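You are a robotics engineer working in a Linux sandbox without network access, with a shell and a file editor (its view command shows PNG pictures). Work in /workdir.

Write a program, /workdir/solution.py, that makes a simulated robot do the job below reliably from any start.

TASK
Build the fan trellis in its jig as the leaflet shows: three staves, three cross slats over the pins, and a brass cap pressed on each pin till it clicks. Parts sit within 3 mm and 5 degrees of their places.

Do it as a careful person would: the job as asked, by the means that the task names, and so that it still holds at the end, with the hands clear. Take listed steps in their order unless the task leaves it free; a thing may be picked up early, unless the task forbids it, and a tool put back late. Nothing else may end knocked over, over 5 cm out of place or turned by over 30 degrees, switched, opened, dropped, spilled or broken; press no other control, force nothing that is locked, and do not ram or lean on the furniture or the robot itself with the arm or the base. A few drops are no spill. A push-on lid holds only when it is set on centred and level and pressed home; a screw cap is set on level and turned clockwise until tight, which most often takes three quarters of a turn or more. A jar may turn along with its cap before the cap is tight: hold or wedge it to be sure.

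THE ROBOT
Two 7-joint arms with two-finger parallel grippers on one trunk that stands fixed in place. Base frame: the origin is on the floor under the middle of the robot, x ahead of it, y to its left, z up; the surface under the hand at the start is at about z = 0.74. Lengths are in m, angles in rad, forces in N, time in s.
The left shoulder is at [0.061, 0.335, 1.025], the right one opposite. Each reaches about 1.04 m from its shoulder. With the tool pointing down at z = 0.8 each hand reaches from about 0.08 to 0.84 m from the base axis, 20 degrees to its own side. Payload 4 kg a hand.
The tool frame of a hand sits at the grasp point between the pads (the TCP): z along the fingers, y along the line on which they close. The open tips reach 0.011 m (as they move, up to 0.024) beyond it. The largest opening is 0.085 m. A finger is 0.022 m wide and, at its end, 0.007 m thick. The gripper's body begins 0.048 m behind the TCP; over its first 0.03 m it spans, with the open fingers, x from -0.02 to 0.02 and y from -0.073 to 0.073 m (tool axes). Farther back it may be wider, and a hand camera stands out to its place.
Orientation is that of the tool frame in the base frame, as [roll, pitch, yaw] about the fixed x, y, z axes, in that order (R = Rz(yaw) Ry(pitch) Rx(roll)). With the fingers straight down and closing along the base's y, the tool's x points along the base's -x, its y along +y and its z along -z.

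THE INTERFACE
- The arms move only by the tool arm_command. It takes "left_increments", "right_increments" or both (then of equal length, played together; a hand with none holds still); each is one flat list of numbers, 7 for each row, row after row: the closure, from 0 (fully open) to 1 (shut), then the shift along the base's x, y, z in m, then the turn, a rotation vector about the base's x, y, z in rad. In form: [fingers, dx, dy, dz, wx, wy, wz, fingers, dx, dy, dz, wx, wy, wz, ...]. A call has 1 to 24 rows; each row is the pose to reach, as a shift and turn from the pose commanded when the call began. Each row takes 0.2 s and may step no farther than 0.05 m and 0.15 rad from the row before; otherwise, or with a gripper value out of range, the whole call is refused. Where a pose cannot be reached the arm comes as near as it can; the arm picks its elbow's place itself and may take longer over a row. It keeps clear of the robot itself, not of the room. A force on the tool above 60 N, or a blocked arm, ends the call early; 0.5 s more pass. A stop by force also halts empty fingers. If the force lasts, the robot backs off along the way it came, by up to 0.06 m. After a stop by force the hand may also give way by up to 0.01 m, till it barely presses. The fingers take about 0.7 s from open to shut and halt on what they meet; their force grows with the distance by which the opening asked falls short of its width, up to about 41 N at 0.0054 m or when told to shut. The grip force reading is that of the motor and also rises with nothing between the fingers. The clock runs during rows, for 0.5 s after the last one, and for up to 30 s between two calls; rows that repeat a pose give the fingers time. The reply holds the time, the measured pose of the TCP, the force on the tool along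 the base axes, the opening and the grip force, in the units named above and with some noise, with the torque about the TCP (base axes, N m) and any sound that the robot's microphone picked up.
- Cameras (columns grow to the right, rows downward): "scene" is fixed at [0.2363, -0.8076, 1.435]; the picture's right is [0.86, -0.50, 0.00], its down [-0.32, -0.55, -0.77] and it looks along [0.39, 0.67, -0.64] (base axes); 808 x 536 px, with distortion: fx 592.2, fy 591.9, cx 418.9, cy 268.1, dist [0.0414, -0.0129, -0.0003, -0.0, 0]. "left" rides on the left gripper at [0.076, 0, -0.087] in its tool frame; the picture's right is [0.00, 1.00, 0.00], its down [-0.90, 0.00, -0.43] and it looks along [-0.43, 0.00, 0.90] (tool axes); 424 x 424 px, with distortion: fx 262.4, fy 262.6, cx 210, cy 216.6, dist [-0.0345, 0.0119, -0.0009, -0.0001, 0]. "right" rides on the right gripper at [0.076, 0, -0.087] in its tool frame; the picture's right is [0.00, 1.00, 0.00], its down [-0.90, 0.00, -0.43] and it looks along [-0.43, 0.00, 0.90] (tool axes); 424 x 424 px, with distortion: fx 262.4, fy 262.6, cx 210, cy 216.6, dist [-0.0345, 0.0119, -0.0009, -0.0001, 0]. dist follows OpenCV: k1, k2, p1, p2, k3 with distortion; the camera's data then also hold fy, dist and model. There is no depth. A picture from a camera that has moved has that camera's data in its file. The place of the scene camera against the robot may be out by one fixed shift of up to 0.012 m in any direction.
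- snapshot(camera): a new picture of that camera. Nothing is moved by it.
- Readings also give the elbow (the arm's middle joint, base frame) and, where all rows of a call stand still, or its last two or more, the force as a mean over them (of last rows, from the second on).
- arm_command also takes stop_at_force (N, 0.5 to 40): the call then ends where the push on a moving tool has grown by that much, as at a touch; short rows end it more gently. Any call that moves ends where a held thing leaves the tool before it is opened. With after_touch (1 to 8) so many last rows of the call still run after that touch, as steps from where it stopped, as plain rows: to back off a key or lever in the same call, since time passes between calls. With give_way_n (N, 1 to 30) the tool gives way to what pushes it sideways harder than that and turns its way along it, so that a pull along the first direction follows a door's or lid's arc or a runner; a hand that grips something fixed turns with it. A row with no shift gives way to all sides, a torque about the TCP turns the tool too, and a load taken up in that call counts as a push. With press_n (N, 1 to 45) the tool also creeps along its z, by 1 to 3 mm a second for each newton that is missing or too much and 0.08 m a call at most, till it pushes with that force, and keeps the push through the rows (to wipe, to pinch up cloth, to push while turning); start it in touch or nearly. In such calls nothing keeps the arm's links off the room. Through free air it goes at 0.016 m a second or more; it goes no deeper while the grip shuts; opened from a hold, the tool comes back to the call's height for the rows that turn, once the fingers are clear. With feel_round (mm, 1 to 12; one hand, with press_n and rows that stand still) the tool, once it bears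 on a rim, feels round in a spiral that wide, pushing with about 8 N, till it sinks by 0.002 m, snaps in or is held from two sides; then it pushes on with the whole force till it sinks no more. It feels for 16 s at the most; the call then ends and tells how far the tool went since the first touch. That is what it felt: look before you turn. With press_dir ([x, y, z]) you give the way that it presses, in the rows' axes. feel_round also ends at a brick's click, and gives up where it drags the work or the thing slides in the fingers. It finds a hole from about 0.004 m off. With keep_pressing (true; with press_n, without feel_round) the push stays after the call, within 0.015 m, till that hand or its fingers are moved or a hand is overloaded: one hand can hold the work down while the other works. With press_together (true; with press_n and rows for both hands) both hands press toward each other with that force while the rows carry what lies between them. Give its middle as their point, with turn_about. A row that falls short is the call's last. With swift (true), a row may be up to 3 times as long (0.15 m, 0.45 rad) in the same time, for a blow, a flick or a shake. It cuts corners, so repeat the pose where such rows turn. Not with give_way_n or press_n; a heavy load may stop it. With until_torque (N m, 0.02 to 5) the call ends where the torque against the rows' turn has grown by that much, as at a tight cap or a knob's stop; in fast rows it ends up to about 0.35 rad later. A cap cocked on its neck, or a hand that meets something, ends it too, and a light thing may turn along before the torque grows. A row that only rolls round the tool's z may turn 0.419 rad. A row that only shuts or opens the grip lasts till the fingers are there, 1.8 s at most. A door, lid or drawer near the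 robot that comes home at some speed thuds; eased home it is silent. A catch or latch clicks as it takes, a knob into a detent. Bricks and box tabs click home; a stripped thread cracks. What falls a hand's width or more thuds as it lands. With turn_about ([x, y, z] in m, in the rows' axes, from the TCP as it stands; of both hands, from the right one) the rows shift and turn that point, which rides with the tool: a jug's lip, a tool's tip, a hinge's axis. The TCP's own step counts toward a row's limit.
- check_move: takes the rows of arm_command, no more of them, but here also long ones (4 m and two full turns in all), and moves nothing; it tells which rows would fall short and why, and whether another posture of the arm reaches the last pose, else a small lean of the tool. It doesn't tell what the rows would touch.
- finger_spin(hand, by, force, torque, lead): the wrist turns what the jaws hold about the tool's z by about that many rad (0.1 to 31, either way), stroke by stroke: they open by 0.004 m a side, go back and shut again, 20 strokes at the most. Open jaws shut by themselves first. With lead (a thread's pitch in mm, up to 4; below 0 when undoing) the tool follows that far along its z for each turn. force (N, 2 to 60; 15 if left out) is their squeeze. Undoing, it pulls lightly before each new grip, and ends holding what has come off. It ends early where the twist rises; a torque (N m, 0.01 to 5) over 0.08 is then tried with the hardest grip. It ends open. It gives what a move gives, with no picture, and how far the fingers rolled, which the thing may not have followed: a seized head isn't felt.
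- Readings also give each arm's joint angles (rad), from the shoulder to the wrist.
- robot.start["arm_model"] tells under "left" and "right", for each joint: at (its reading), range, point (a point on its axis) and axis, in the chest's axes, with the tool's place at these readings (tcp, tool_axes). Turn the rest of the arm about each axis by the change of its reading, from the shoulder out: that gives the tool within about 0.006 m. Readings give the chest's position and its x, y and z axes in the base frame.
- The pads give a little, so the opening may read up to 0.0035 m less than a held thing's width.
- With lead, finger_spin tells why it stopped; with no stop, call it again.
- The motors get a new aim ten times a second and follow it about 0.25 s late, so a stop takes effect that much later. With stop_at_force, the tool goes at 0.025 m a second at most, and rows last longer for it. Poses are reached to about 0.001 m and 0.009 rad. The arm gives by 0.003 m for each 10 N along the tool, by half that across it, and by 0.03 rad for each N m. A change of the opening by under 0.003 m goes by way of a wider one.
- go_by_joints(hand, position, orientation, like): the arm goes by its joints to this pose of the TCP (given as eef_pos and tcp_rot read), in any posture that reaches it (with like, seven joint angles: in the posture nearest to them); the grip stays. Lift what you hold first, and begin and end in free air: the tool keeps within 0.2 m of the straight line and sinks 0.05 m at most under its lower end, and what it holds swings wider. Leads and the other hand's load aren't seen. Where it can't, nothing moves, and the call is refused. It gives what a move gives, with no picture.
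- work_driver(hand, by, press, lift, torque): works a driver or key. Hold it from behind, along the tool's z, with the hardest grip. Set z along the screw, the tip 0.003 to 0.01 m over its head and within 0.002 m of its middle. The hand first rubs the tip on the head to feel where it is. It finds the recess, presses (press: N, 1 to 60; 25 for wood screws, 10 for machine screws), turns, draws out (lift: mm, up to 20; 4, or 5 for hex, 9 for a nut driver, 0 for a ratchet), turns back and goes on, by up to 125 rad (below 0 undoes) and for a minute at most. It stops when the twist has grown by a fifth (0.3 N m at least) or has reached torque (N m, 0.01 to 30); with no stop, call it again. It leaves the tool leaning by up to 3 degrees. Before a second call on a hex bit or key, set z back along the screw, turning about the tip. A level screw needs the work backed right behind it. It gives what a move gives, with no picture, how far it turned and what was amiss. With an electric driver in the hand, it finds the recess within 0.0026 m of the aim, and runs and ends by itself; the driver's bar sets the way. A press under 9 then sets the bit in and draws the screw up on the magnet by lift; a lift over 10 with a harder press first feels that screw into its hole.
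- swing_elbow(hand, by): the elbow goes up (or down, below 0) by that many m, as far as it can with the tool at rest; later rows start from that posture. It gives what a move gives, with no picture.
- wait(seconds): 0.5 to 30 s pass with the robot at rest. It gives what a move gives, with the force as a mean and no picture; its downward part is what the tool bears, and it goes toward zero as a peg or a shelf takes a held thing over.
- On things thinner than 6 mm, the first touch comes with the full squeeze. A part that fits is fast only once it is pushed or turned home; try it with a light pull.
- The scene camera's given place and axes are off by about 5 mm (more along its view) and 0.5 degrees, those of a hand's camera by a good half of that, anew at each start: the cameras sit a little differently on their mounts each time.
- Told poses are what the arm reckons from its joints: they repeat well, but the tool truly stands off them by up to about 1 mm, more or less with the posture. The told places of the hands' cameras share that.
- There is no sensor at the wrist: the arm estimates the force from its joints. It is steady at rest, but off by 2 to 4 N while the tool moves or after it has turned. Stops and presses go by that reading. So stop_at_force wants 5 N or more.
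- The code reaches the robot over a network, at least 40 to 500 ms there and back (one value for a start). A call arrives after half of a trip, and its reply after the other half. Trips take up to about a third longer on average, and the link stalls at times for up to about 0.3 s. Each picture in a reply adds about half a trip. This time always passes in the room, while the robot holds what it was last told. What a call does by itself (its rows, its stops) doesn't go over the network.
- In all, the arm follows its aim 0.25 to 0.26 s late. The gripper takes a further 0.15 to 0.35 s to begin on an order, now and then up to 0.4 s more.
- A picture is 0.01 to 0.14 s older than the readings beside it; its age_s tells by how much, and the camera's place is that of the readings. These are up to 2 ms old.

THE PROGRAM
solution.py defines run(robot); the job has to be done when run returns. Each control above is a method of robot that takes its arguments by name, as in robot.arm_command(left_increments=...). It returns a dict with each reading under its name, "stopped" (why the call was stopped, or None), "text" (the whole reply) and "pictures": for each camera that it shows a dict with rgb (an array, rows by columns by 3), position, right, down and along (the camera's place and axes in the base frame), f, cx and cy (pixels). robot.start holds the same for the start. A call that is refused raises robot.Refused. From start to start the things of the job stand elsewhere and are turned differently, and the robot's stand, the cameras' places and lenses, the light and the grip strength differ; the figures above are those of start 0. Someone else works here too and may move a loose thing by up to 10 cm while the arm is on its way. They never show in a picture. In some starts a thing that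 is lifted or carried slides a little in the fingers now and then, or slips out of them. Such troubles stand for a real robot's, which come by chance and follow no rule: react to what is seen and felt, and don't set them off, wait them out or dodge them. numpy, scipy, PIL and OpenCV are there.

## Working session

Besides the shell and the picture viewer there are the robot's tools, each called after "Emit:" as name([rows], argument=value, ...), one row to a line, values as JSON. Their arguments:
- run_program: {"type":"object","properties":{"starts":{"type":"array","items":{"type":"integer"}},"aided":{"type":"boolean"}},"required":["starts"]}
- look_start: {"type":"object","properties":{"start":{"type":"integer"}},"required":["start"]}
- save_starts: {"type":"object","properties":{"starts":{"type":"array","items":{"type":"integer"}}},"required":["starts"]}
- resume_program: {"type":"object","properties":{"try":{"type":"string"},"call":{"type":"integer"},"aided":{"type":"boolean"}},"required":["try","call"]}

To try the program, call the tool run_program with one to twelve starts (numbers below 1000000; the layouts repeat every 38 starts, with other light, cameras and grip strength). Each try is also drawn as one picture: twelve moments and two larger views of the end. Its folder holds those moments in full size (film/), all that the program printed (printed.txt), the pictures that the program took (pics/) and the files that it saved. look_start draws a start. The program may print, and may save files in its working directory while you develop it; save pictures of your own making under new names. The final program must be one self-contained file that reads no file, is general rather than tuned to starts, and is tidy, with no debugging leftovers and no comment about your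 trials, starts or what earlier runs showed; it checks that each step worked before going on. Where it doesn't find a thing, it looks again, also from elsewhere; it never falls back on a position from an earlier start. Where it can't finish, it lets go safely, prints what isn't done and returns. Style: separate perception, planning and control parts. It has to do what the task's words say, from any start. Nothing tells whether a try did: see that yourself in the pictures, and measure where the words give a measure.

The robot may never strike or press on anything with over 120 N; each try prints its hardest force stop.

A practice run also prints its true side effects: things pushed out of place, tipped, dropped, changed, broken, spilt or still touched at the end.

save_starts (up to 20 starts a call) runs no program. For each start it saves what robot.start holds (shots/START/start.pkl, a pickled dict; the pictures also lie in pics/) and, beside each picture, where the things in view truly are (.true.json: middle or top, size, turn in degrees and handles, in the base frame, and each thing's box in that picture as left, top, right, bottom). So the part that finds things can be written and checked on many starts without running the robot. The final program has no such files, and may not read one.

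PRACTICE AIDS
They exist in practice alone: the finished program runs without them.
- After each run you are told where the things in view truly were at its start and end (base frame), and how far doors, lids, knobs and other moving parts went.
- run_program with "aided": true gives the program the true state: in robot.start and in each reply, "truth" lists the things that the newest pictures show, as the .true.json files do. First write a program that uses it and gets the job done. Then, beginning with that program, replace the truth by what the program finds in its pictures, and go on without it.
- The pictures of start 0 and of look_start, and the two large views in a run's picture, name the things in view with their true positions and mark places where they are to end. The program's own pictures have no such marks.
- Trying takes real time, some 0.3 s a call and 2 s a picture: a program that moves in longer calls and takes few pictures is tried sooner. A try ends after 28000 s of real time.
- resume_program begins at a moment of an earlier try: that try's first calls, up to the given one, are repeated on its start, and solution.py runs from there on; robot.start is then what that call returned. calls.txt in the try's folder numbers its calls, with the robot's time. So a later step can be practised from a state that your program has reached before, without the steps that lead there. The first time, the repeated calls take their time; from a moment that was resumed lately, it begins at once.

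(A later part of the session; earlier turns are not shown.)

```bash
cd /workdir && ls && wc -l src/*.py dev/*.py && cat dev/mk.sh && cat src/10_head.py src/20_geometry.py
```

```text
dev
pics
runs
shots
solution.py
src
start0
    20 src/10_head.py
   319 src/20_geometry.py
   277 src/30_fit.py
   491 src/40_detect.py
   415 src/50_plan.py
   136 src/60_arm.py
   402 src/70_job.py
    62 dev/base.py
    31 dev/base2.py
    10 dev/ed.py
    20 dev/exp1.py
    12 dev/mont.py
    30 dev/ov.py
    28 dev/replay.py
     7 dev/show.py
    16 dev/t1.py
    35 dev/t10.py
    12 dev/t11.py
     7 dev/t12.py
     4 dev/t13.py
    27 dev/t14.py
    30 dev/t15.py
     7 dev/t16.py
     8 dev/t17.py
    11 dev/t18.py
    30 dev/t2.py
    66 dev/t3.py
    20 dev/t4.py
    16 dev/t5.py
    10 dev/t6.py
    13 dev/t7.py
    11 dev/t8.py
    17 dev/t9.py
    20 dev/u.py
    77 dev/v.py
    70 dev/wrap.py
  2767 total
#!/bin/bash
# mk.sh clean | dev [drop chance,most drops] [extra.py]
cd /workdir
if [ "$1" = clean ]; then cat src/*.py | grep -v '^ *trace(' > solution.py; else
cat src/*.py $3 > solution.py; echo "
import sys;sys.path.insert(0,'/workdir/dev');import wrap as _w;_w.DROPS[:]=${2:-0,0};run=_w.wrap(run,globals())" >> solution.py; fi
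python -m py_compile solution.py
"""Builds the fan trellis in its jig: notched stave, pinned staves, cross slats, brass caps.

GEOMETRY    poses, and the shapes of the kit's parts and of the gripper
PERCEPTION  finds the parts in the hand cameras' pictures and fits their poses to the edges seen
PLANNING    arm kinematics, viewpoints, grasps and free spots
CONTROL     moves, guarded contacts, and the checked steps of the job

Lengths are in metres and angles in radians; shapes alone are written in millimetres.
"""
import itertools
from collections import Counter
from contextlib import suppress
from dataclasses import dataclass
from functools import lru_cache

import cv2
import numpy as np
from scipy.spatial import ConvexHull, cKDTree
from scipy.spatial.transform import Rotation

# ==================================================================================================
# GEOMETRY
# ==================================================================================================

MM = 1e-3
DEG = np.pi / 180
UP = np.array([0.0, 0.0, 1.0])


def rot(x=0.0, y=0.0, z=0.0):
    return cv2.Rodrigues(np.array([x, y, z], float))[0]


def rotvec(matrix):
    return Rotation.from_matrix(matrix).as_rotvec()


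def frame(axes=np.eye(3), origin=(0.0, 0.0, 0.0)):
    pose = np.eye(4)
    pose[:3, :3], pose[:3, 3] = axes, origin
    return pose


def frame_of(axes, origin):
    """The pose with these three axes, which may be rounded."""
    return frame(Rotation.from_matrix(np.array(axes, float).T).as_matrix(), origin)


def shift(x=0.0, y=0.0, z=0.0):
    return frame(origin=(x, y, z))


def turn(x=0.0, y=0.0, z=0.0):
    return frame(rot(x, y, z))


def inverse(pose):
    return frame(pose[:3, :3].T, -pose[:3, :3].T @ pose[:3, 3])


def carry(pose, points):
    return np.asarray(points) @ pose[:3, :3].T + pose[:3, 3]


def offset(start, end):
    """Shift and rotation vector that lead from one pose to another, in the first one's axes."""
    step = inverse(start) @ end
    return np.r_[step[:3, 3], rotvec(step[:3, :3])]


def nudged(pose, step):
    return pose @ frame(rot(*step[3:]), step[:3])


def heading_of(pose):
    return np.arctan2(pose[1, 0], pose[0, 0])


def norm(vectors):
    return np.sqrt(np.sum(np.square(vectors), axis=-1))


def unit(vectors):
    return vectors / np.maximum(norm(vectors), 1e-12)[..., None]


def swing(start, end):
    """Rotation vector of the shortest turn from one direction to another."""
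    axis = np.cross(start, end)
    return unit(axis) * np.arctan2(norm(axis), start @ end)


def levelled(pose):
    """The pose rolled about its own x until its y is level."""
    across = unit(np.cross(UP, pose[:3, 0]))
    return frame_of([pose[:3, 0], across, np.cross(pose[:3, 0], across)], pose[:3, 3])


def box(xs, ys, zs):
    return np.array(list(itertools.product(xs, ys, zs)), float) * MM


def steps(reach, step):
    return np.arange(-reach, reach + step / 2, step)


def prism(outline, zs):
    return np.array([(x, y, z) for z in zs for x, y in outline], float) * MM


def lathe(profile, x=0.0, sides=20):
    """Points of a round thing about an upright axis, from (radius, height) pairs."""
    angles = (np.arange(sides) + 0.5) * 2 * np.pi / sides
    return np.array([(x + r * np.cos(a), r * np.sin(a), z) for r, z in profile for a in angles]) * MM


def closed(line):
    return np.vstack([line, line[:1]])


def rectangle(x, y, z):
    return closed(prism([(x, y), (-x, y), (-x, -y), (x, -y)], (z,)))


class Solid:
    """A convex piece of a shape. One that is not `edged` hides things but is not looked for."""

    def __init__(self, points, material, edged=True):
        self.hull = ConvexHull(points)
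        self.points, self.material, self.edged = points, material, edged
        self.planes = np.unique(self.hull.equations.round(6), axis=0)
        self.middle = (points.min(0) + points.max(0)) / 2
        self.radius = norm(points - self.middle).max()

    def creases(self):
        """Each edge's two ends and the normals of the two faces that meet there."""
        normals = self.hull.equations[:, :3]
        for face, neighbours in enumerate(self.hull.neighbors):
            for corner, other in enumerate(neighbours):
                if other > face and normals[face] @ normals[other] < 0.9999:
                    ends = self.points[np.delete(self.hull.simplices[face], corner)]
                    yield ends[0], ends[1], normals[face], normals[other]

    def distance(self, points):
        """How far points lie outside the solid at least; negative inside."""
        return (points @ self.planes[:, :3].T + self.planes[:, 3]).max(-1)

    def entry(self, eye, rays):
        """How far each unit ray from the eye goes before it enters; infinite if it misses."""
        reach = np.full(len(rays), np.inf)
        centre = self.middle - eye
        near = np.flatnonzero(centre @ centre - (rays @ centre) ** 2 < self.radius ** 2)
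        if len(near):
            slope = self.planes[:, :3] @ rays[near].T + 1e-15
            cross = -(self.planes[:, :3] @ eye + self.planes[:, 3])[:, None] / slope
            enter = np.where(slope < 0, cross, 0).max(0)
            leave = np.where(slope > 0, cross, np.inf).min(0)
            reach[near] = np.where(enter < leave, enter, np.inf)
        return reach


class Shape:
    """Convex solids and flat rims (of holes, of a plate), with sample points along all edges."""

    def __init__(self, name, solids, rims=(), spacing=2 * MM):
        self.name, self.solids = name, solids
        edges = [(a, b, m, n, m + n, solid.material, index)
                 for index, solid in enumerate(solids) if solid.edged
                 for a, b, m, n in solid.creases()]
        edges += [(a, b, UP, -UP, np.cross(b - a, UP), material, -1)
                  for line, material in rims for a, b in zip(line, line[1:])]
        rows = []
        for a, b, m, n, outward, material, index in edges:
            length = norm(b - a)
            count = int(np.ceil(length / (spacing if length < 30 * MM else 2 * spacing)))
            points = a + np.outer((np.arange(count) + 0.5) / count, b - a)
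            shared = np.r_[(b - a) / count, m, n, outward, material, index]
            rows.append(np.c_[points, np.tile(shared, (count, 1))])
        table = np.vstack(rows)
        self.samples, self.spans, self.faces_a, self.faces_b, self.outward = np.split(table[:, :15], 5, 1)
        self.materials, self.owners = table[:, 15].astype(int), table[:, 16].astype(int)
        self.corners = np.vstack([solid.points for solid in solids])


class Body:
    """A shape at a pose: in the base frame, on another body, or in the tool frame of a hand."""

    def __init__(self, shape, local, parent=None, hand=None):
        self.shape, self.local, self.parent, self.hand = shape, local, parent, hand

    @property
    def pose(self):
        return self.parent.pose @ self.local if self.parent else self.local

    @property
    def place(self):
        return self.pose[:3, 3]


DARK, WHITE, GREEN, REDWOOD, PINE, BRASS, HOLLOW, CREASE = range(8)

TABLE_Z = 0.74
BOARD_Z = TABLE_Z + 9 * MM
JIG_Z = BOARD_Z + 12 * MM
FAN_ANGLE = 14 * DEG
PIN_XS = (-40, 40, 120)


def stave_slot(side):
    """Where the middle of a stave's bar lies in the jig; the jig's origin is on its top face."""
    return shift(-0.148, side * 0.02, 6 * MM) @ turn(z=side * FAN_ANGLE) @ shift(0.15)


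def pin_place(side, row):
    return carry(stave_slot(side), (PIN_XS[row] * MM, 0, 0))[:2]


def make_jig():
    def block(length, inner):
        return np.vstack([box((-length / 2, length / 2), (inner, inner + 5.4), (-0.6, 3.7)),
                          box((-length / 2, length / 2), (inner + 2.3, inner + 5.4), (6.6,))])

    blocks = [(shift(x * MM) @ turn(z=angle), block(13, 7.6)) for x in (-91.3, 81.3) for angle in (0, np.pi)]
    blocks += [(turn(z=np.pi / 2), block(11.2, 151.4)), (turn(z=-np.pi / 2), block(13, 151.4))]
    solids = [Solid(box((-170, 170), (-115, 115), (-12, 0)), WHITE, edged=False)]
    solids += [Solid(carry(stave_slot(side) @ shift(z=-6 * MM) @ pose, points), DARK)
               for side in (-1, 0, 1) for pose, points in blocks]
    return Shape("jig", solids, [(rectangle(169.8, 114.7, -1.5), WHITE)])


def stave_outline(end):
    return [(-150, -2), (-128, -7), (end, -7), (end, 7), (-128, 7), (-150, 2)]


def make_pin(x):
    return Solid(lathe([(2.6, 6), (2.6, 21.6), (1.4, 24)], x, 12), BRASS)


def make_pinned_stave():
    bar = Solid(prism(stave_outline(150), (-6, 6)), REDWOOD)
    return Shape("pinned stave", [bar] + [make_pin(x) for x in PIN_XS])


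def make_notched_stave():
    cuts = [(x + 150) * np.cos(FAN_ANGLE) - 150 + side * 9.7 for x in PIN_XS for side in (-1, 1)] + [150]
    pieces = [prism(stave_outline(150), (-6, 6)), prism(stave_outline(cuts[0]), (5, 11))]
    pieces += [box(ends, (-7, 7), (5, 11)) for ends in zip(cuts[1::2], cuts[2::2])]
    rims = [(prism([(x, 6), (x, -6)], (11,)), CREASE) for x in cuts[:-1]]
    return Shape("notched stave", [Solid(piece, REDWOOD) for piece in pieces], rims)


def make_slat(row):
    hole = pin_place(1, row)[1] / MM
    outline = [(sx * (hole + x), sy * y) for x, y in ((14.2, 9), (16.9, 7.9), (18, 5.2))
               for sx in (-1, 1) for sy in (-1, 1)]
    rims = [(closed(lathe([(4, z)], x, 16)), HOLLOW) for x in (-hole, hole) for z in (-4, 4)]
    name = ("short", "medium", "long")[row] + " slat"
    return Shape(name, [Solid(prism(outline, (-4, 4)), PINE)], rims)


def make_cap():
    profile = [(7.1, -7.5), (7.1, 4.5), (5, 6.2), (2.5, 7.2), (0.5, 7.5)]
    return Shape("cap", [Solid(lathe(profile), BRASS)], [(closed(lathe([(4, -7.5)])), HOLLOW)], 1.5 * MM)


def make_board():
    rails = [Solid(box((x - 5, x + 5), (-365, -205), (0, 8)), PINE) for x in (0, 85.3)]
    plate = Solid(box((-160, 160), (-420, 420), (-9, 0)), None, edged=False)
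    return Shape("board", [plate] + rails, [(rectangle(159.5, 419.3, 0), GREEN)])


def make_backdrop():
    """The room behind the board that is left to the leaning leaflet and to what stands beside it."""
    slope = np.vstack([box((166, 500), (-700, 700), (-9,)), box((368, 500), (-700, 700), (275,))])
    corners = [box((200, 500), (side * 430, side * 700), (-9, 200)) for side in (-1, 1)]
    return Shape("backdrop", [Solid(points, WHITE) for points in [slope] + corners], spacing=0.1)


JIG, BOARD, BACKDROP, CAP = make_jig(), make_board(), make_backdrop(), make_cap()
PINNED, NOTCHED = make_pinned_stave(), make_notched_stave()
STAVES = (NOTCHED, PINNED)
PIN = Shape("pin", [make_pin(0)], spacing=1 * MM)
SLATS = tuple(make_slat(row) for row in range(3))


@dataclass(frozen=True)
class Slot:
    """A place in the trellis: side -1, 0 or 1 of the fan, row 0, 1 or 2 from the staves' tips."""
    shape: Shape
    side: int = 0
    row: int = 0

    @property
    def local(self):
        if self.shape in STAVES:
            return stave_slot(self.side)
        if self.shape is CAP:
            return shift(*pin_place(self.side, self.row), 27.5 * MM)
        return shift(pin_place(1, self.row)[0], 0, 16 * MM) @ turn(z=np.pi / 2)

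    def __str__(self):
        where = f" of the {SLATS[self.row].name}" if self.shape is CAP else ""
        return ("", "left ", "right ")[self.side] + self.shape.name + where


LEAFLET = ([Slot(NOTCHED)],
           [Slot(PINNED, side) for side in (1, -1)],
           [Slot(SLATS[row], 0, row) for row in range(3)],
           [Slot(CAP, side, row) for side in (1, -1) for row in range(3)])

FULL_GAP = 0.085
CAMERA_MOUNT = frame(rot(y=-25.5 * DEG) @ rot(z=np.pi / 2), (0.0763, 0.0, -0.0872))


def tip_reach(gap):
    """How far the finger tips stand beyond the TCP; the fingers swing on links as they open."""
    return 0.024 - 0.0572 + np.sqrt(0.0572 ** 2 - (gap / 2 - 0.0055) ** 2)


@lru_cache(maxsize=None)
def make_gripper(gap):
    """The gripper in its tool frame: two pads with true edges, then roomy hulls for the rest."""
    y, tip = gap / 2 / MM, tip_reach(gap) / MM
    rounding = [(11, 37.5), (11, 5.5), (10.3, 2.7), (8.2, 0.6), (5.5, -0.1)]
    pad = np.vstack([box((-x, x), (y + 0.1, y + 6.4), (tip - z,)) for x, z in rounding])
    back = np.vstack([box((-7.5, 7.5), (y + 4, y + 12), (tip - 7,)),
                      box((-7.5, 7.5), (y + 4, y + 13), (tip - 40,))])
    knuckle = np.vstack([box((-12, 12), (y + 1, y + 15), (tip - 37,)),
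                         box((-18, 18), (y, y + 15), (tip - 60,)),
                         box((-18, 18), (6, 21), (-82,))])
    link = np.vstack([box((-12, 12), (y + 10, y + 30), (tip - 44,)),
                      box((-12, 12), (y + 10, y + 46), (tip - 75, tip - 90))])
    sides = [[points * (1, sign, 1) for sign in (-1, 1)] for points in (pad, back, knuckle, link)]
    solids = [Solid(points, DARK) for points in sides[0]]
    solids += [Solid(points, DARK, edged=False) for pair in sides[1:] for points in pair]
    palm = np.vstack([box((-15, 15), (-24, 24), (-52,)), box((-38, 38), (-30, 30), (-80,))])
    return Shape("gripper", solids + [Solid(palm, DARK, edged=False)])
```

```bash
cd /workdir && cat src/50_plan.py
```

```text
# ==================================================================================================
# PLANNING
# ==================================================================================================

PARKING_Y = 0.57


def pointing_down(heading, lean=0.0):
    """Tool axes with the camera towards `heading` and the fingers leaning that way by `lean`."""
    return rot(z=heading) @ rot(x=np.pi) @ rot(y=lean)


class Chain:
    """One arm's seven joints."""

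    EASY = np.array([0, 0.7, 0, 1.3, 0, 1.1, 0])
    SWIVEL, WRIST_BEND = 2, 5

    def __init__(self, model, chest):
        self.at, self.limits = np.array(model["at"]), np.array(model["range"])
        # The wrist is kept bent one way, so that it never flips over.
        self.limits[self.WRIST_BEND, 0] = 0.15
        axes, points = unit(np.array(model["axis"])) @ chest[:3, :3].T, carry(chest, model["point"])
        self.lines = np.stack([np.c_[axes, np.zeros(7)], np.c_[points, np.ones(7)]], -1)
        self.twists = np.zeros((7, 4, 4))
        self.twists[:, :3, :3], self.twists[:, :3, 3] = np.cross(np.eye(3), axes[:, None]), np.cross(points, axes)
        self.tool = chest @ frame_of(model["tool_axes"], model["tcp"])
        self.shoulder, self.side = points[1], np.sign(points[1, 1])
        self.hub = np.array([0.5, 0.25 * self.side, TABLE_Z + 0.19])
        self.stretch = norm(points[3] - points[1]) + norm(points[5] - points[3])
        self.hand_length = norm(self.tool[:3, 3] - points[5])

    def forward(self, joints):
        """The tool's pose and its Jacobian."""
        angles = (joints - self.at)[:, None, None]
        turns = np.eye(4) + np.sin(angles) * self.twists + (1 - np.cos(angles)) * (self.twists @ self.twists)
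        links = np.array(list(itertools.accumulate(turns, np.matmul)))
        tool = links[-1] @ self.tool
        axes, points = (links @ self.lines)[:, :3].transpose(2, 0, 1)
        return tool, np.vstack([np.cross(axes, tool[:3, 3] - points).T, axes.T])

    def track(self, pose, joints, fixed=()):
        """The joints nearest to the given ones that reach a pose, or None."""
        for _ in range(30):
            tool, jacobian = self.forward(joints)
            error = np.r_[pose[:3, 3] - tool[:3, 3], rotvec(pose[:3, :3] @ tool[:3, :3].T)]
            if np.abs(error).max() < 5e-4:
                return joints
            jacobian[:, list(fixed)] = 0
            step = jacobian.T @ np.linalg.solve(jacobian @ jacobian.T + 1e-4 * np.eye(6), error)
            joints = joints + step * min(1, 0.5 / np.abs(step).max())
        return None

    def allows(self, joints, margin):
        return joints is not None and np.all((joints > self.limits[:, 0] + margin) & (joints < self.limits[:, 1] - margin))

    def posture(self, pose):
        """The joints that reach a pose with the elbow up, or None."""
        joints = self.track(pose, self.EASY, [self.SWIVEL])
        if joints is not None:
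            joints = (joints + np.pi) % (2 * np.pi) - np.pi
        return joints if self.allows(joints, 0.13) else None

    def azimuth(self, place):
        return np.arctan2(place[..., 1] - self.shoulder[1], place[..., 0] - self.shoulder[0])

    def strain(self, poses):
        """A quick cost of tool poses, for a stretched arm and a wound-up wrist."""
        wrist = poses[..., :3, 3] - self.hand_length * poses[..., :3, 2]
        spare = self.stretch - norm(wrist - self.shoulder)
        heading = np.arctan2(poses[..., 0, 1], -poses[..., 1, 1])
        winding = np.arccos(np.cos(heading - self.azimuth(wrist))) / np.pi
        cost = np.square(np.maximum(1.2 - spare / 0.09, 0)) + 0.7 * winding ** 2 + 3 * winding ** 16
        own_side = np.minimum(wrist[..., 1] * self.side, poses[..., 1, 3] * self.side) > 0.21 - PARKING_Y
        return np.where((spare > 0.014) & (spare < 0.46) & own_side, cost, np.inf)


@lru_cache(maxsize=None)
def hand_points(gap):
    """Points all over the gripper, its camera and the wrist, in the tool frame."""
    solids = make_gripper(gap).solids + [Solid(lathe([(50, -82), (55, -350)], sides=8), DARK),
                                         Solid(box((30, 100), (-48, 48), (-190, -72)), DARK)]
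    points = []
    for solid in solids:
        spacing = 2.5 * MM if solid.points[:, 2].max() > 0 else 15 * MM
        points += [np.linspace(a, b, int(norm(b - a) / spacing) + 2) for a, b, _, _ in solid.creases()]
    return np.unique(np.vstack(points).round(5), axis=0)


class Room:
    """The solids that a hand and its load have to keep clear of."""

    ENOUGH = 12 * MM
    NEAREST_X = 0.19
    # Heights are known better than places, so room above a level face counts several times.
    ABOVE = 4

    def __init__(self, bench, but=None):
        bodies = bench.bodies(but) + ([Body(BACKDROP, bench.board.pose)] if bench.board else [])
        self.planes, spans = [], []
        for body in bodies:
            for solid in body.shape.solids:
                planes, corners = solid.planes @ inverse(body.pose), carry(body.pose, solid.points)
                self.planes.append(planes * np.where(planes[:, 2:3] > 0.98, self.ABOVE, 1))
                spans.append((corners.min(0) - self.ENOUGH, corners.max(0) + self.ENOUGH))
        self.lows, self.highs = np.reshape(spans, (-1, 2, 3)).transpose(1, 0, 2)
        tops = [carry(b.pose, b.shape.corners)[:, 2].max() for b in bodies if b.shape is not BACKDROP]
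        self.travel_z = max(tops + [JIG_Z + 30 * MM]) + 18 * MM

    def clearance(self, points):
        least = min(self.ENOUGH, self.ABOVE * (points[:, 2].min() - TABLE_Z), points[:, 0].min() - self.NEAREST_X)
        for index in np.flatnonzero(np.all((self.highs > points.min(0)) & (self.lows < points.max(0)), 1)):
            near, planes = points[np.all((points > self.lows[index]) & (points < self.highs[index]), 1)], self.planes[index]
            if len(near):
                least = min(least, (near @ planes[:, :3].T + planes[:, 3]).max(1).min())
        return least


def glide(start, end, step, long_way=False):
    """Poses a row apart from start to end; the turn is about the upright as far as it can be."""
    change = end[:3, :3] @ start[:3, :3].T
    twist = np.arctan2(change[1, 0] - change[0, 1], change[0, 0] + change[1, 1])
    tilt = rotvec(rot(z=-twist) @ change)
    twist -= np.copysign(2 * np.pi, twist) * long_way
    way = end[:3, 3] - start[:3, 3]
    count = int(max(norm(way) / step, np.hypot(twist, norm(tilt)) / 0.135)) + 1
    return [frame(rot(z=twist * t) @ rot(*tilt * t) @ start[:3, :3], start[:3, 3] + way * t)
            for t in np.arange(1, count + 1) / count]


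def at_hub(chain, pose):
    """The pose moved to where the arm can turn its hand freely, with the wrist wound as before."""
    hand = chain.hand_length / 2 * pose[:3, 2]
    swivel = rot(z=chain.azimuth(chain.hub) - chain.azimuth(pose[:3, 3] - hand))
    return frame(swivel @ pose[:3, :3], chain.hub + swivel @ hand * (1, 1, 0))


def plan_route(chain, joints, start, goal, points, room, pace):
    """Poses that lead up, across and down to a goal within the joints' ranges, or None."""
    def lack(pose):
        return max(0, room.travel_z - carry(pose, points)[:, 2].min())

    def across(first, last, hub, long_way):
        if not hub:
            return glide(first, last, pace, long_way)
        inward, outward = at_hub(chain, first), at_hub(chain, last)
        return glide(first, inward, pace) + glide(inward, outward, pace, long_way) + glide(outward, last, pace)

    def passable(poses):
        now = joints
        margin = min(0.05, 0.5 * np.abs(joints[:, None] - chain.limits).min())
        for pose in poses:
            before, now = now, chain.track(pose, now)
            if not chain.allows(now, margin) or np.abs(now - before).max() > 0.6:
                return False
        return chain.allows(now, 0.09) and abs(now[chain.SWIVEL]) < 1.3

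    for hub, long_way in itertools.product((False, True), repeat=2):
        first, last = (shift(z=lack(pose)) @ pose for pose in (start, goal))
        extra = shift(z=max(lack(pose) for pose in across(first, last, hub, long_way)))
        first, last = extra @ first, extra @ last
        cruise = across(first, last, hub, long_way)
        rise = glide(start, first, 0.02) + [first] if first[2, 3] > start[2, 3] + 1 * MM else [first]
        poses = rise + cruise + [last] + glide(last, goal, 0.02)
        if all(room.clearance(carry(pose, points)) > 0 for pose in cruise) and passable(poses):
            return poses
    return None


def viewing(target, distance, heading, lean, above_middle=0.15):
    """The tool pose from which the camera shows a target a little above its picture's middle."""
    axes = pointing_down(heading, lean)
    return frame(axes, target - axes @ carry(CAMERA_MOUNT, distance * unit(np.array([0, -above_middle, 1]))))


def plan_overviews(chain, places, room):
    """For each place on the table a pose that looks down on it from high up, if there is one."""
    poses = []
    for x, y in places:
        target = np.array([x, y, TABLE_Z])
        options = (viewing(target, distance, chain.azimuth(target) * share, lean, 0.3)
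                   for lean in (0.35, 0.55, 0.15) for share in (0.3, 1) for distance in (0.35, 0.3))
        poses += itertools.islice((pose for pose in options if np.isfinite(chain.strain(pose))
                                   and chain.posture(pose) is not None
                                   and room.clearance(carry(pose, hand_points(FULL_GAP))) > 0), 1)
    return poses


def plan_view(chain, start, target, distance, slant, earlier, room):
    """A handy pose that shows a target from another side than the earlier views did, or None."""
    options = [viewing(target, distance * farther, heading, lean) for farther in (1, 1.3)
               for heading in np.arange(0, 360, 20) * DEG for lean in (-0.15, 0.1, 0.35, 0.65, 0.9)]
    poses = np.array(options)
    eyes = (poses @ CAMERA_MOUNT)[:, :3, 3]
    sights = unit(eyes - target)
    turning = np.arccos(np.clip((np.einsum("nij,ij->n", poses[:, :3, :3], start[:3, :3]) - 1) / 2, -1, 1))
    costs = (chain.strain(poses) + 0.5 * turning + 4 * (np.arccos(sights[:, 2]) - slant) ** 2
             + 4 * norm(eyes - target) / distance)
    for view in earlier:
        apart = np.arccos(np.clip(sights @ unit(view.eye[:3, 3] - target), -1, 1))
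        costs += 8 * np.maximum(0.6 - apart, 0)
    for index in np.argsort(costs)[:np.isfinite(costs).sum()]:
        points = carry(poses[index], hand_points(FULL_GAP))
        if points[:, 2].min() > room.travel_z and room.clearance(points) > 0 and chain.posture(poses[index]) is not None:
            return poses[index]
    return None


def plan_aiming(chain, hover, shape, room):
    """Two poses near a hovering one, from which the camera sees past the load to its slot."""
    across = hover[:3, 1]
    ahead = np.cross(UP, across)
    poses = []
    for back, aside, higher in ((0.06, 0.05, 0.015), (0, 0.022, 0.003)) if shape is CAP else ((0, 0.04, 0.025), (0, 0, 0.012)):
        options = [shift(*scale * (side * aside * across - back * ahead) + higher * UP) @ hover
                   for scale in (1, 0.7, 0.4) for side in (1, -1)]
        options.sort(key=lambda pose: chain.strain(pose) - 50 * norm(pose[:3, 3] - hover[:3, 3]))
        poses.append(next((pose for pose in options if chain.posture(pose) is not None
                           and room.clearance(carry(pose, hand_points(0.02))) > 0), options[-1]))
    return poses


def turned(pose, count):
    """The pose at even turns about its own z."""
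    return np.array([pose @ turn(z=2 * np.pi * k / count) for k in range(count)])


class Lie:
    """How a part lies: frames to grip it in (z up, y across the jaws) and its pose in them.

    `tip` turns such a frame so that the part lies a side nearer to upright.
    """

    def __init__(self, part):
        pose = part.pose
        if part.shape is CAP:
            angle = np.arccos(np.clip(pose[2, 2], -1, 1))
            on_end = abs(pose[2, 2]) > np.cos(18 * DEG)
            angle = np.pi * round(angle / np.pi) if on_end else angle
            self.frames = turned(shift(*part.place) @ turn(z=0 if on_end else np.arctan2(pose[1, 2], pose[0, 2])),
                                 24 if on_end else 1)
            self.local, self.tip = turn(y=angle), turn(y=-min(angle, 80 * DEG))
        else:
            level = levelled(pose)
            quarters = round(offset(level, pose)[3] / (np.pi / 2))
            angle = np.pi / 2 * (quarters % 2 if part.shape in SLATS else quarters)
            self.frames = turned(level, 1)
            self.local, self.tip = turn(x=angle), turn(x=-np.pi / 2 * np.sign(angle))
        self.shape, self.upright = part.shape, angle == 0


@dataclass
class Grasp:
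    """The tool's pose in a frame of a Lie, the part's width there, and the opening to come with."""
    cost: float
    tool: np.ndarray
    width: float
    opening: float


def grasps_of(lie, alongs=None):
    """Grasps across a part, at some distances in mm along it from its middle."""
    section = np.vstack([carry(lie.local, solid.points) for solid in lie.shape.solids
                         if solid.points[:, 0].min() < 0 < solid.points[:, 0].max()])
    low, high = section.min(0), section.max(0)
    width = high[1] - low[1]
    pad = make_gripper(round(width, 3)).solids[0].points
    if lie.shape is CAP:
        alongs, lowest = {0: 0, 4: 2, -4: 2}, 2.5 if lie.upright else 1.2
    else:
        alongs = alongs or ((0, 21, -21, 35, -35) if lie.upright else (0, 15, -15))
        alongs, lowest = {x: abs(x) / 30 for x in alongs}, 1.5
    grasps = []
    for heading, lean in itertools.product((0, np.pi), (0, 9, -9, 18, -18, 26, -26, 34, -34)):
        tool = frame(pointing_down(heading, lean * DEG))
        depth = carry(tool, pad)[:, 2].min() - low[2]
        for along, higher, (play, play_cost) in itertools.product(alongs, (0, 3), ((14, 0), (7, 1.5))):
            pose = shift(along * MM, (low[1] + high[1]) / 2) @ tool
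            pose = pose @ shift(z=(depth - (lowest + higher) * MM) / np.cos(lean * DEG))
            cost = (lean / (20 if lie.upright else 30)) ** 2 + alongs[along] + higher + play_cost
            grasps.append(Grasp(cost, pose, width, round(width + play * MM, 3)))
    return grasps


@dataclass
class Transfer:
    """An arm grips a part in the frame `start` and brings that frame to `end`."""
    arm: object
    grasp: Grasp
    start: np.ndarray
    end: np.ndarray


def cheapest(chain, frames, costs, grasp, room, bound=np.inf):
    """The least cost under `bound` of a grasp in one of some frames, and that frame or None."""
    tools = frames @ grasp.tool
    costs = costs + chain.strain(tools)
    points = np.vstack([hand_points(grasp.opening), hand_points(round(grasp.width, 3))])
    best = None
    for index in np.argsort(costs)[:60]:
        if costs[index] >= bound:
            break
        clearance = room.clearance(carry(tools[index], points))
        cost = costs[index] + 8 * max(0, 1 - clearance / (6 * MM)) ** 2
        if clearance > 0.3 * MM and cost < bound and all(
                chain.posture(shift(z=lift) @ tools[index]) is not None for lift in (0, 0.07)):
            bound, best = cost, frames[index]
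    return bound, best


def plan_transfer(arms, lie, ends, room):
    """The cheapest transfer, or None; `ends` gives the frames and costs to end in for a grasp."""
    options = [(grasp.cost + arm.chain.strain(lie.frames @ grasp.tool).min(), arm, grasp)
               for grasp in grasps_of(lie) for arm in arms]
    bound, best = np.inf, None
    for least, arm, grasp in sorted(options, key=lambda option: option[0]):
        if least >= bound:
            break
        taking, start = cheapest(arm.chain, lie.frames, grasp.cost, grasp, room, bound)
        if start is not None:
            frames, costs = ends(grasp)
            bound, end = cheapest(arm.chain, frames, costs + taking, grasp, room, bound)
            best = best if end is None else Transfer(arm, grasp, start, end)
    trace("plan", bound, best and (best.arm.hand, best.grasp.cost, np.arccos(-best.grasp.tool[2, 2]) / DEG, best.grasp.opening))
    return best


def seatings(seat, shape):
    """The poses that are as good as the seat itself, by the part's symmetry."""
    return turned(seat, 24 if shape is CAP else 2 if shape in SLATS else 1)


def free_spots(bench, shape, but=None):
    """Frames on bare, flat places of the board and the table near it: places by headings."""
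    cell, first = 4 * MM, bench.board.place[:2] - (0.36, 0.52)
    grid = np.dstack([*(np.indices((130, 260)) * cell + first[:, None, None]), np.zeros((130, 260))])
    heights = np.pad(resting_z(grid.reshape(-1, 3), bench.bodies(but)).reshape(130, 260)[1:-1, 1:-1], 1)
    headings = turned(np.eye(4), 12)
    footprint = box(steps(shape.corners[:, 0].max() / MM + 20, 7), steps(28, 7), (0,))
    places = grid[::6, ::6].reshape(-1, 3)
    frames = np.tile(headings, (len(places), 1, 1, 1))
    frames[..., :3, 3] = places[:, None]
    free = np.zeros(frames.shape[:2], bool)
    for k, heading in enumerate(headings):
        index = ((places[:, None] + carry(heading, footprint))[..., :2] - first) / cell
        index = np.clip(index.round().astype(int), 0, np.array(heights.shape) - 1)
        under = heights[index[..., 0], index[..., 1]]
        frames[:, k, 2, 3] = under.max(1)
        free[:, k] = (np.ptp(under, axis=1) < 1 * MM) & (np.abs(under.max(1) - TABLE_Z) < 12 * MM)
    return frames, free


def spot_costs(places, start, shape):
    """Near spots are best, and for wood those on the board, against which it shows well."""
    return 3 * norm(places - start) + 2 * ((places[:, 2] < BOARD_Z - 2 * MM) & (shape is not CAP))


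def settings_down(lie, tip, spots, costs):
    """The `ends` for setting a part down, turned by `tip`, as low as the hand lets it come."""
    bottom = carry(tip @ lie.local, lie.shape.corners)[:, 2].min()

    def ends(grasp):
        fall = max(0, bottom + 1.2 * MM - carry(tip @ grasp.tool, hand_points(grasp.opening))[:, 2].min())
        return spots @ shift(z=fall - bottom) @ tip, costs + (fall / (2 * MM) if fall < 5 * MM else np.inf)

    return ends


def plan_regrasp(arms, bench, part, slot, shunned):
    """A transfer to a free spot that leaves a part righted, or handier for its slot; or None."""
    room, lie = Room(bench, part), Lie(part)
    spots, free = free_spots(bench, part.shape, part)
    seats, righted = seatings(bench.seat(slot), part.shape), Lie(Body(part.shape, np.eye(4)))
    onward = np.full(free.shape, np.inf)
    for arm, grasp in itertools.product(arms, grasps_of(righted)[::4]):
        cost, _ = cheapest(arm.chain, seats, grasp.cost, grasp, room, onward.min() + 3)
        if _ is not None:
            onward = np.minimum(onward, cost + arm.chain.strain(spots @ grasp.tool))
    if part.shape is CAP:
        onward[:] = onward.min(1, keepdims=True)
    usable = free & np.isfinite(onward)
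    if not usable.any():
        return None
    spots = spots[usable]
    places = spots[:, :3, 3]
    costs = spot_costs(places, part.place, part.shape) + shunned(places)
    ways = [(lie.tip, costs + onward[usable])]
    if not lie.upright:
        ways += [(np.eye(4), costs + 20 * np.min([norm(places - arm.chain.hub) for arm in arms], 0))]
    transfers = (plan_transfer(arms, lie, settings_down(lie, tip, spots, costs - costs.min()), room) for tip, costs in ways)
    return next(filter(None, transfers), None)


def meetings(lie, room):
    """Frames between the arms in which one hand can pass a long part to the other, a side further round."""
    halfway = turn(*rotvec(lie.tip[:3, :3]) / 2)
    return np.array([shift(x, 0, room.travel_z + 0.03) @ turn(z=heading) @ halfway
                     for x in (0.5, 0.58) for heading in (0, np.pi)])


def plan_handover(giver, taker, room):
    """The giver's frame, and the Lie, grasp and frame in which the taker gets the part; or None."""
    options = []
    for held in meetings(giver.lie, room):
        tool, taken = held @ giver.grasp.tool, held @ inverse(giver.lie.tip)
        if held[1, 2] * giver.chain.side > 0 and giver.chain.posture(tool) is not None:
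            lie = Lie(Body(giver.lie.shape, giver.lie.tip @ giver.lie.local))
            hand = cKDTree(carry(tool, hand_points(giver.grasp.opening)))
            for grasp in grasps_of(lie, (45, -45, 55, -55)):
                if hand.query(carry(taken @ grasp.tool, hand_points(grasp.opening)))[0].min() > 18 * MM:
                    cost, _ = cheapest(taker.chain, taken[None], grasp.cost + giver.chain.strain(tool), grasp, room)
                    options += [(cost, held, lie, grasp, taken)] if np.isfinite(cost) else []
    return min(options, key=lambda option: option[0])[1:] if options else None
```

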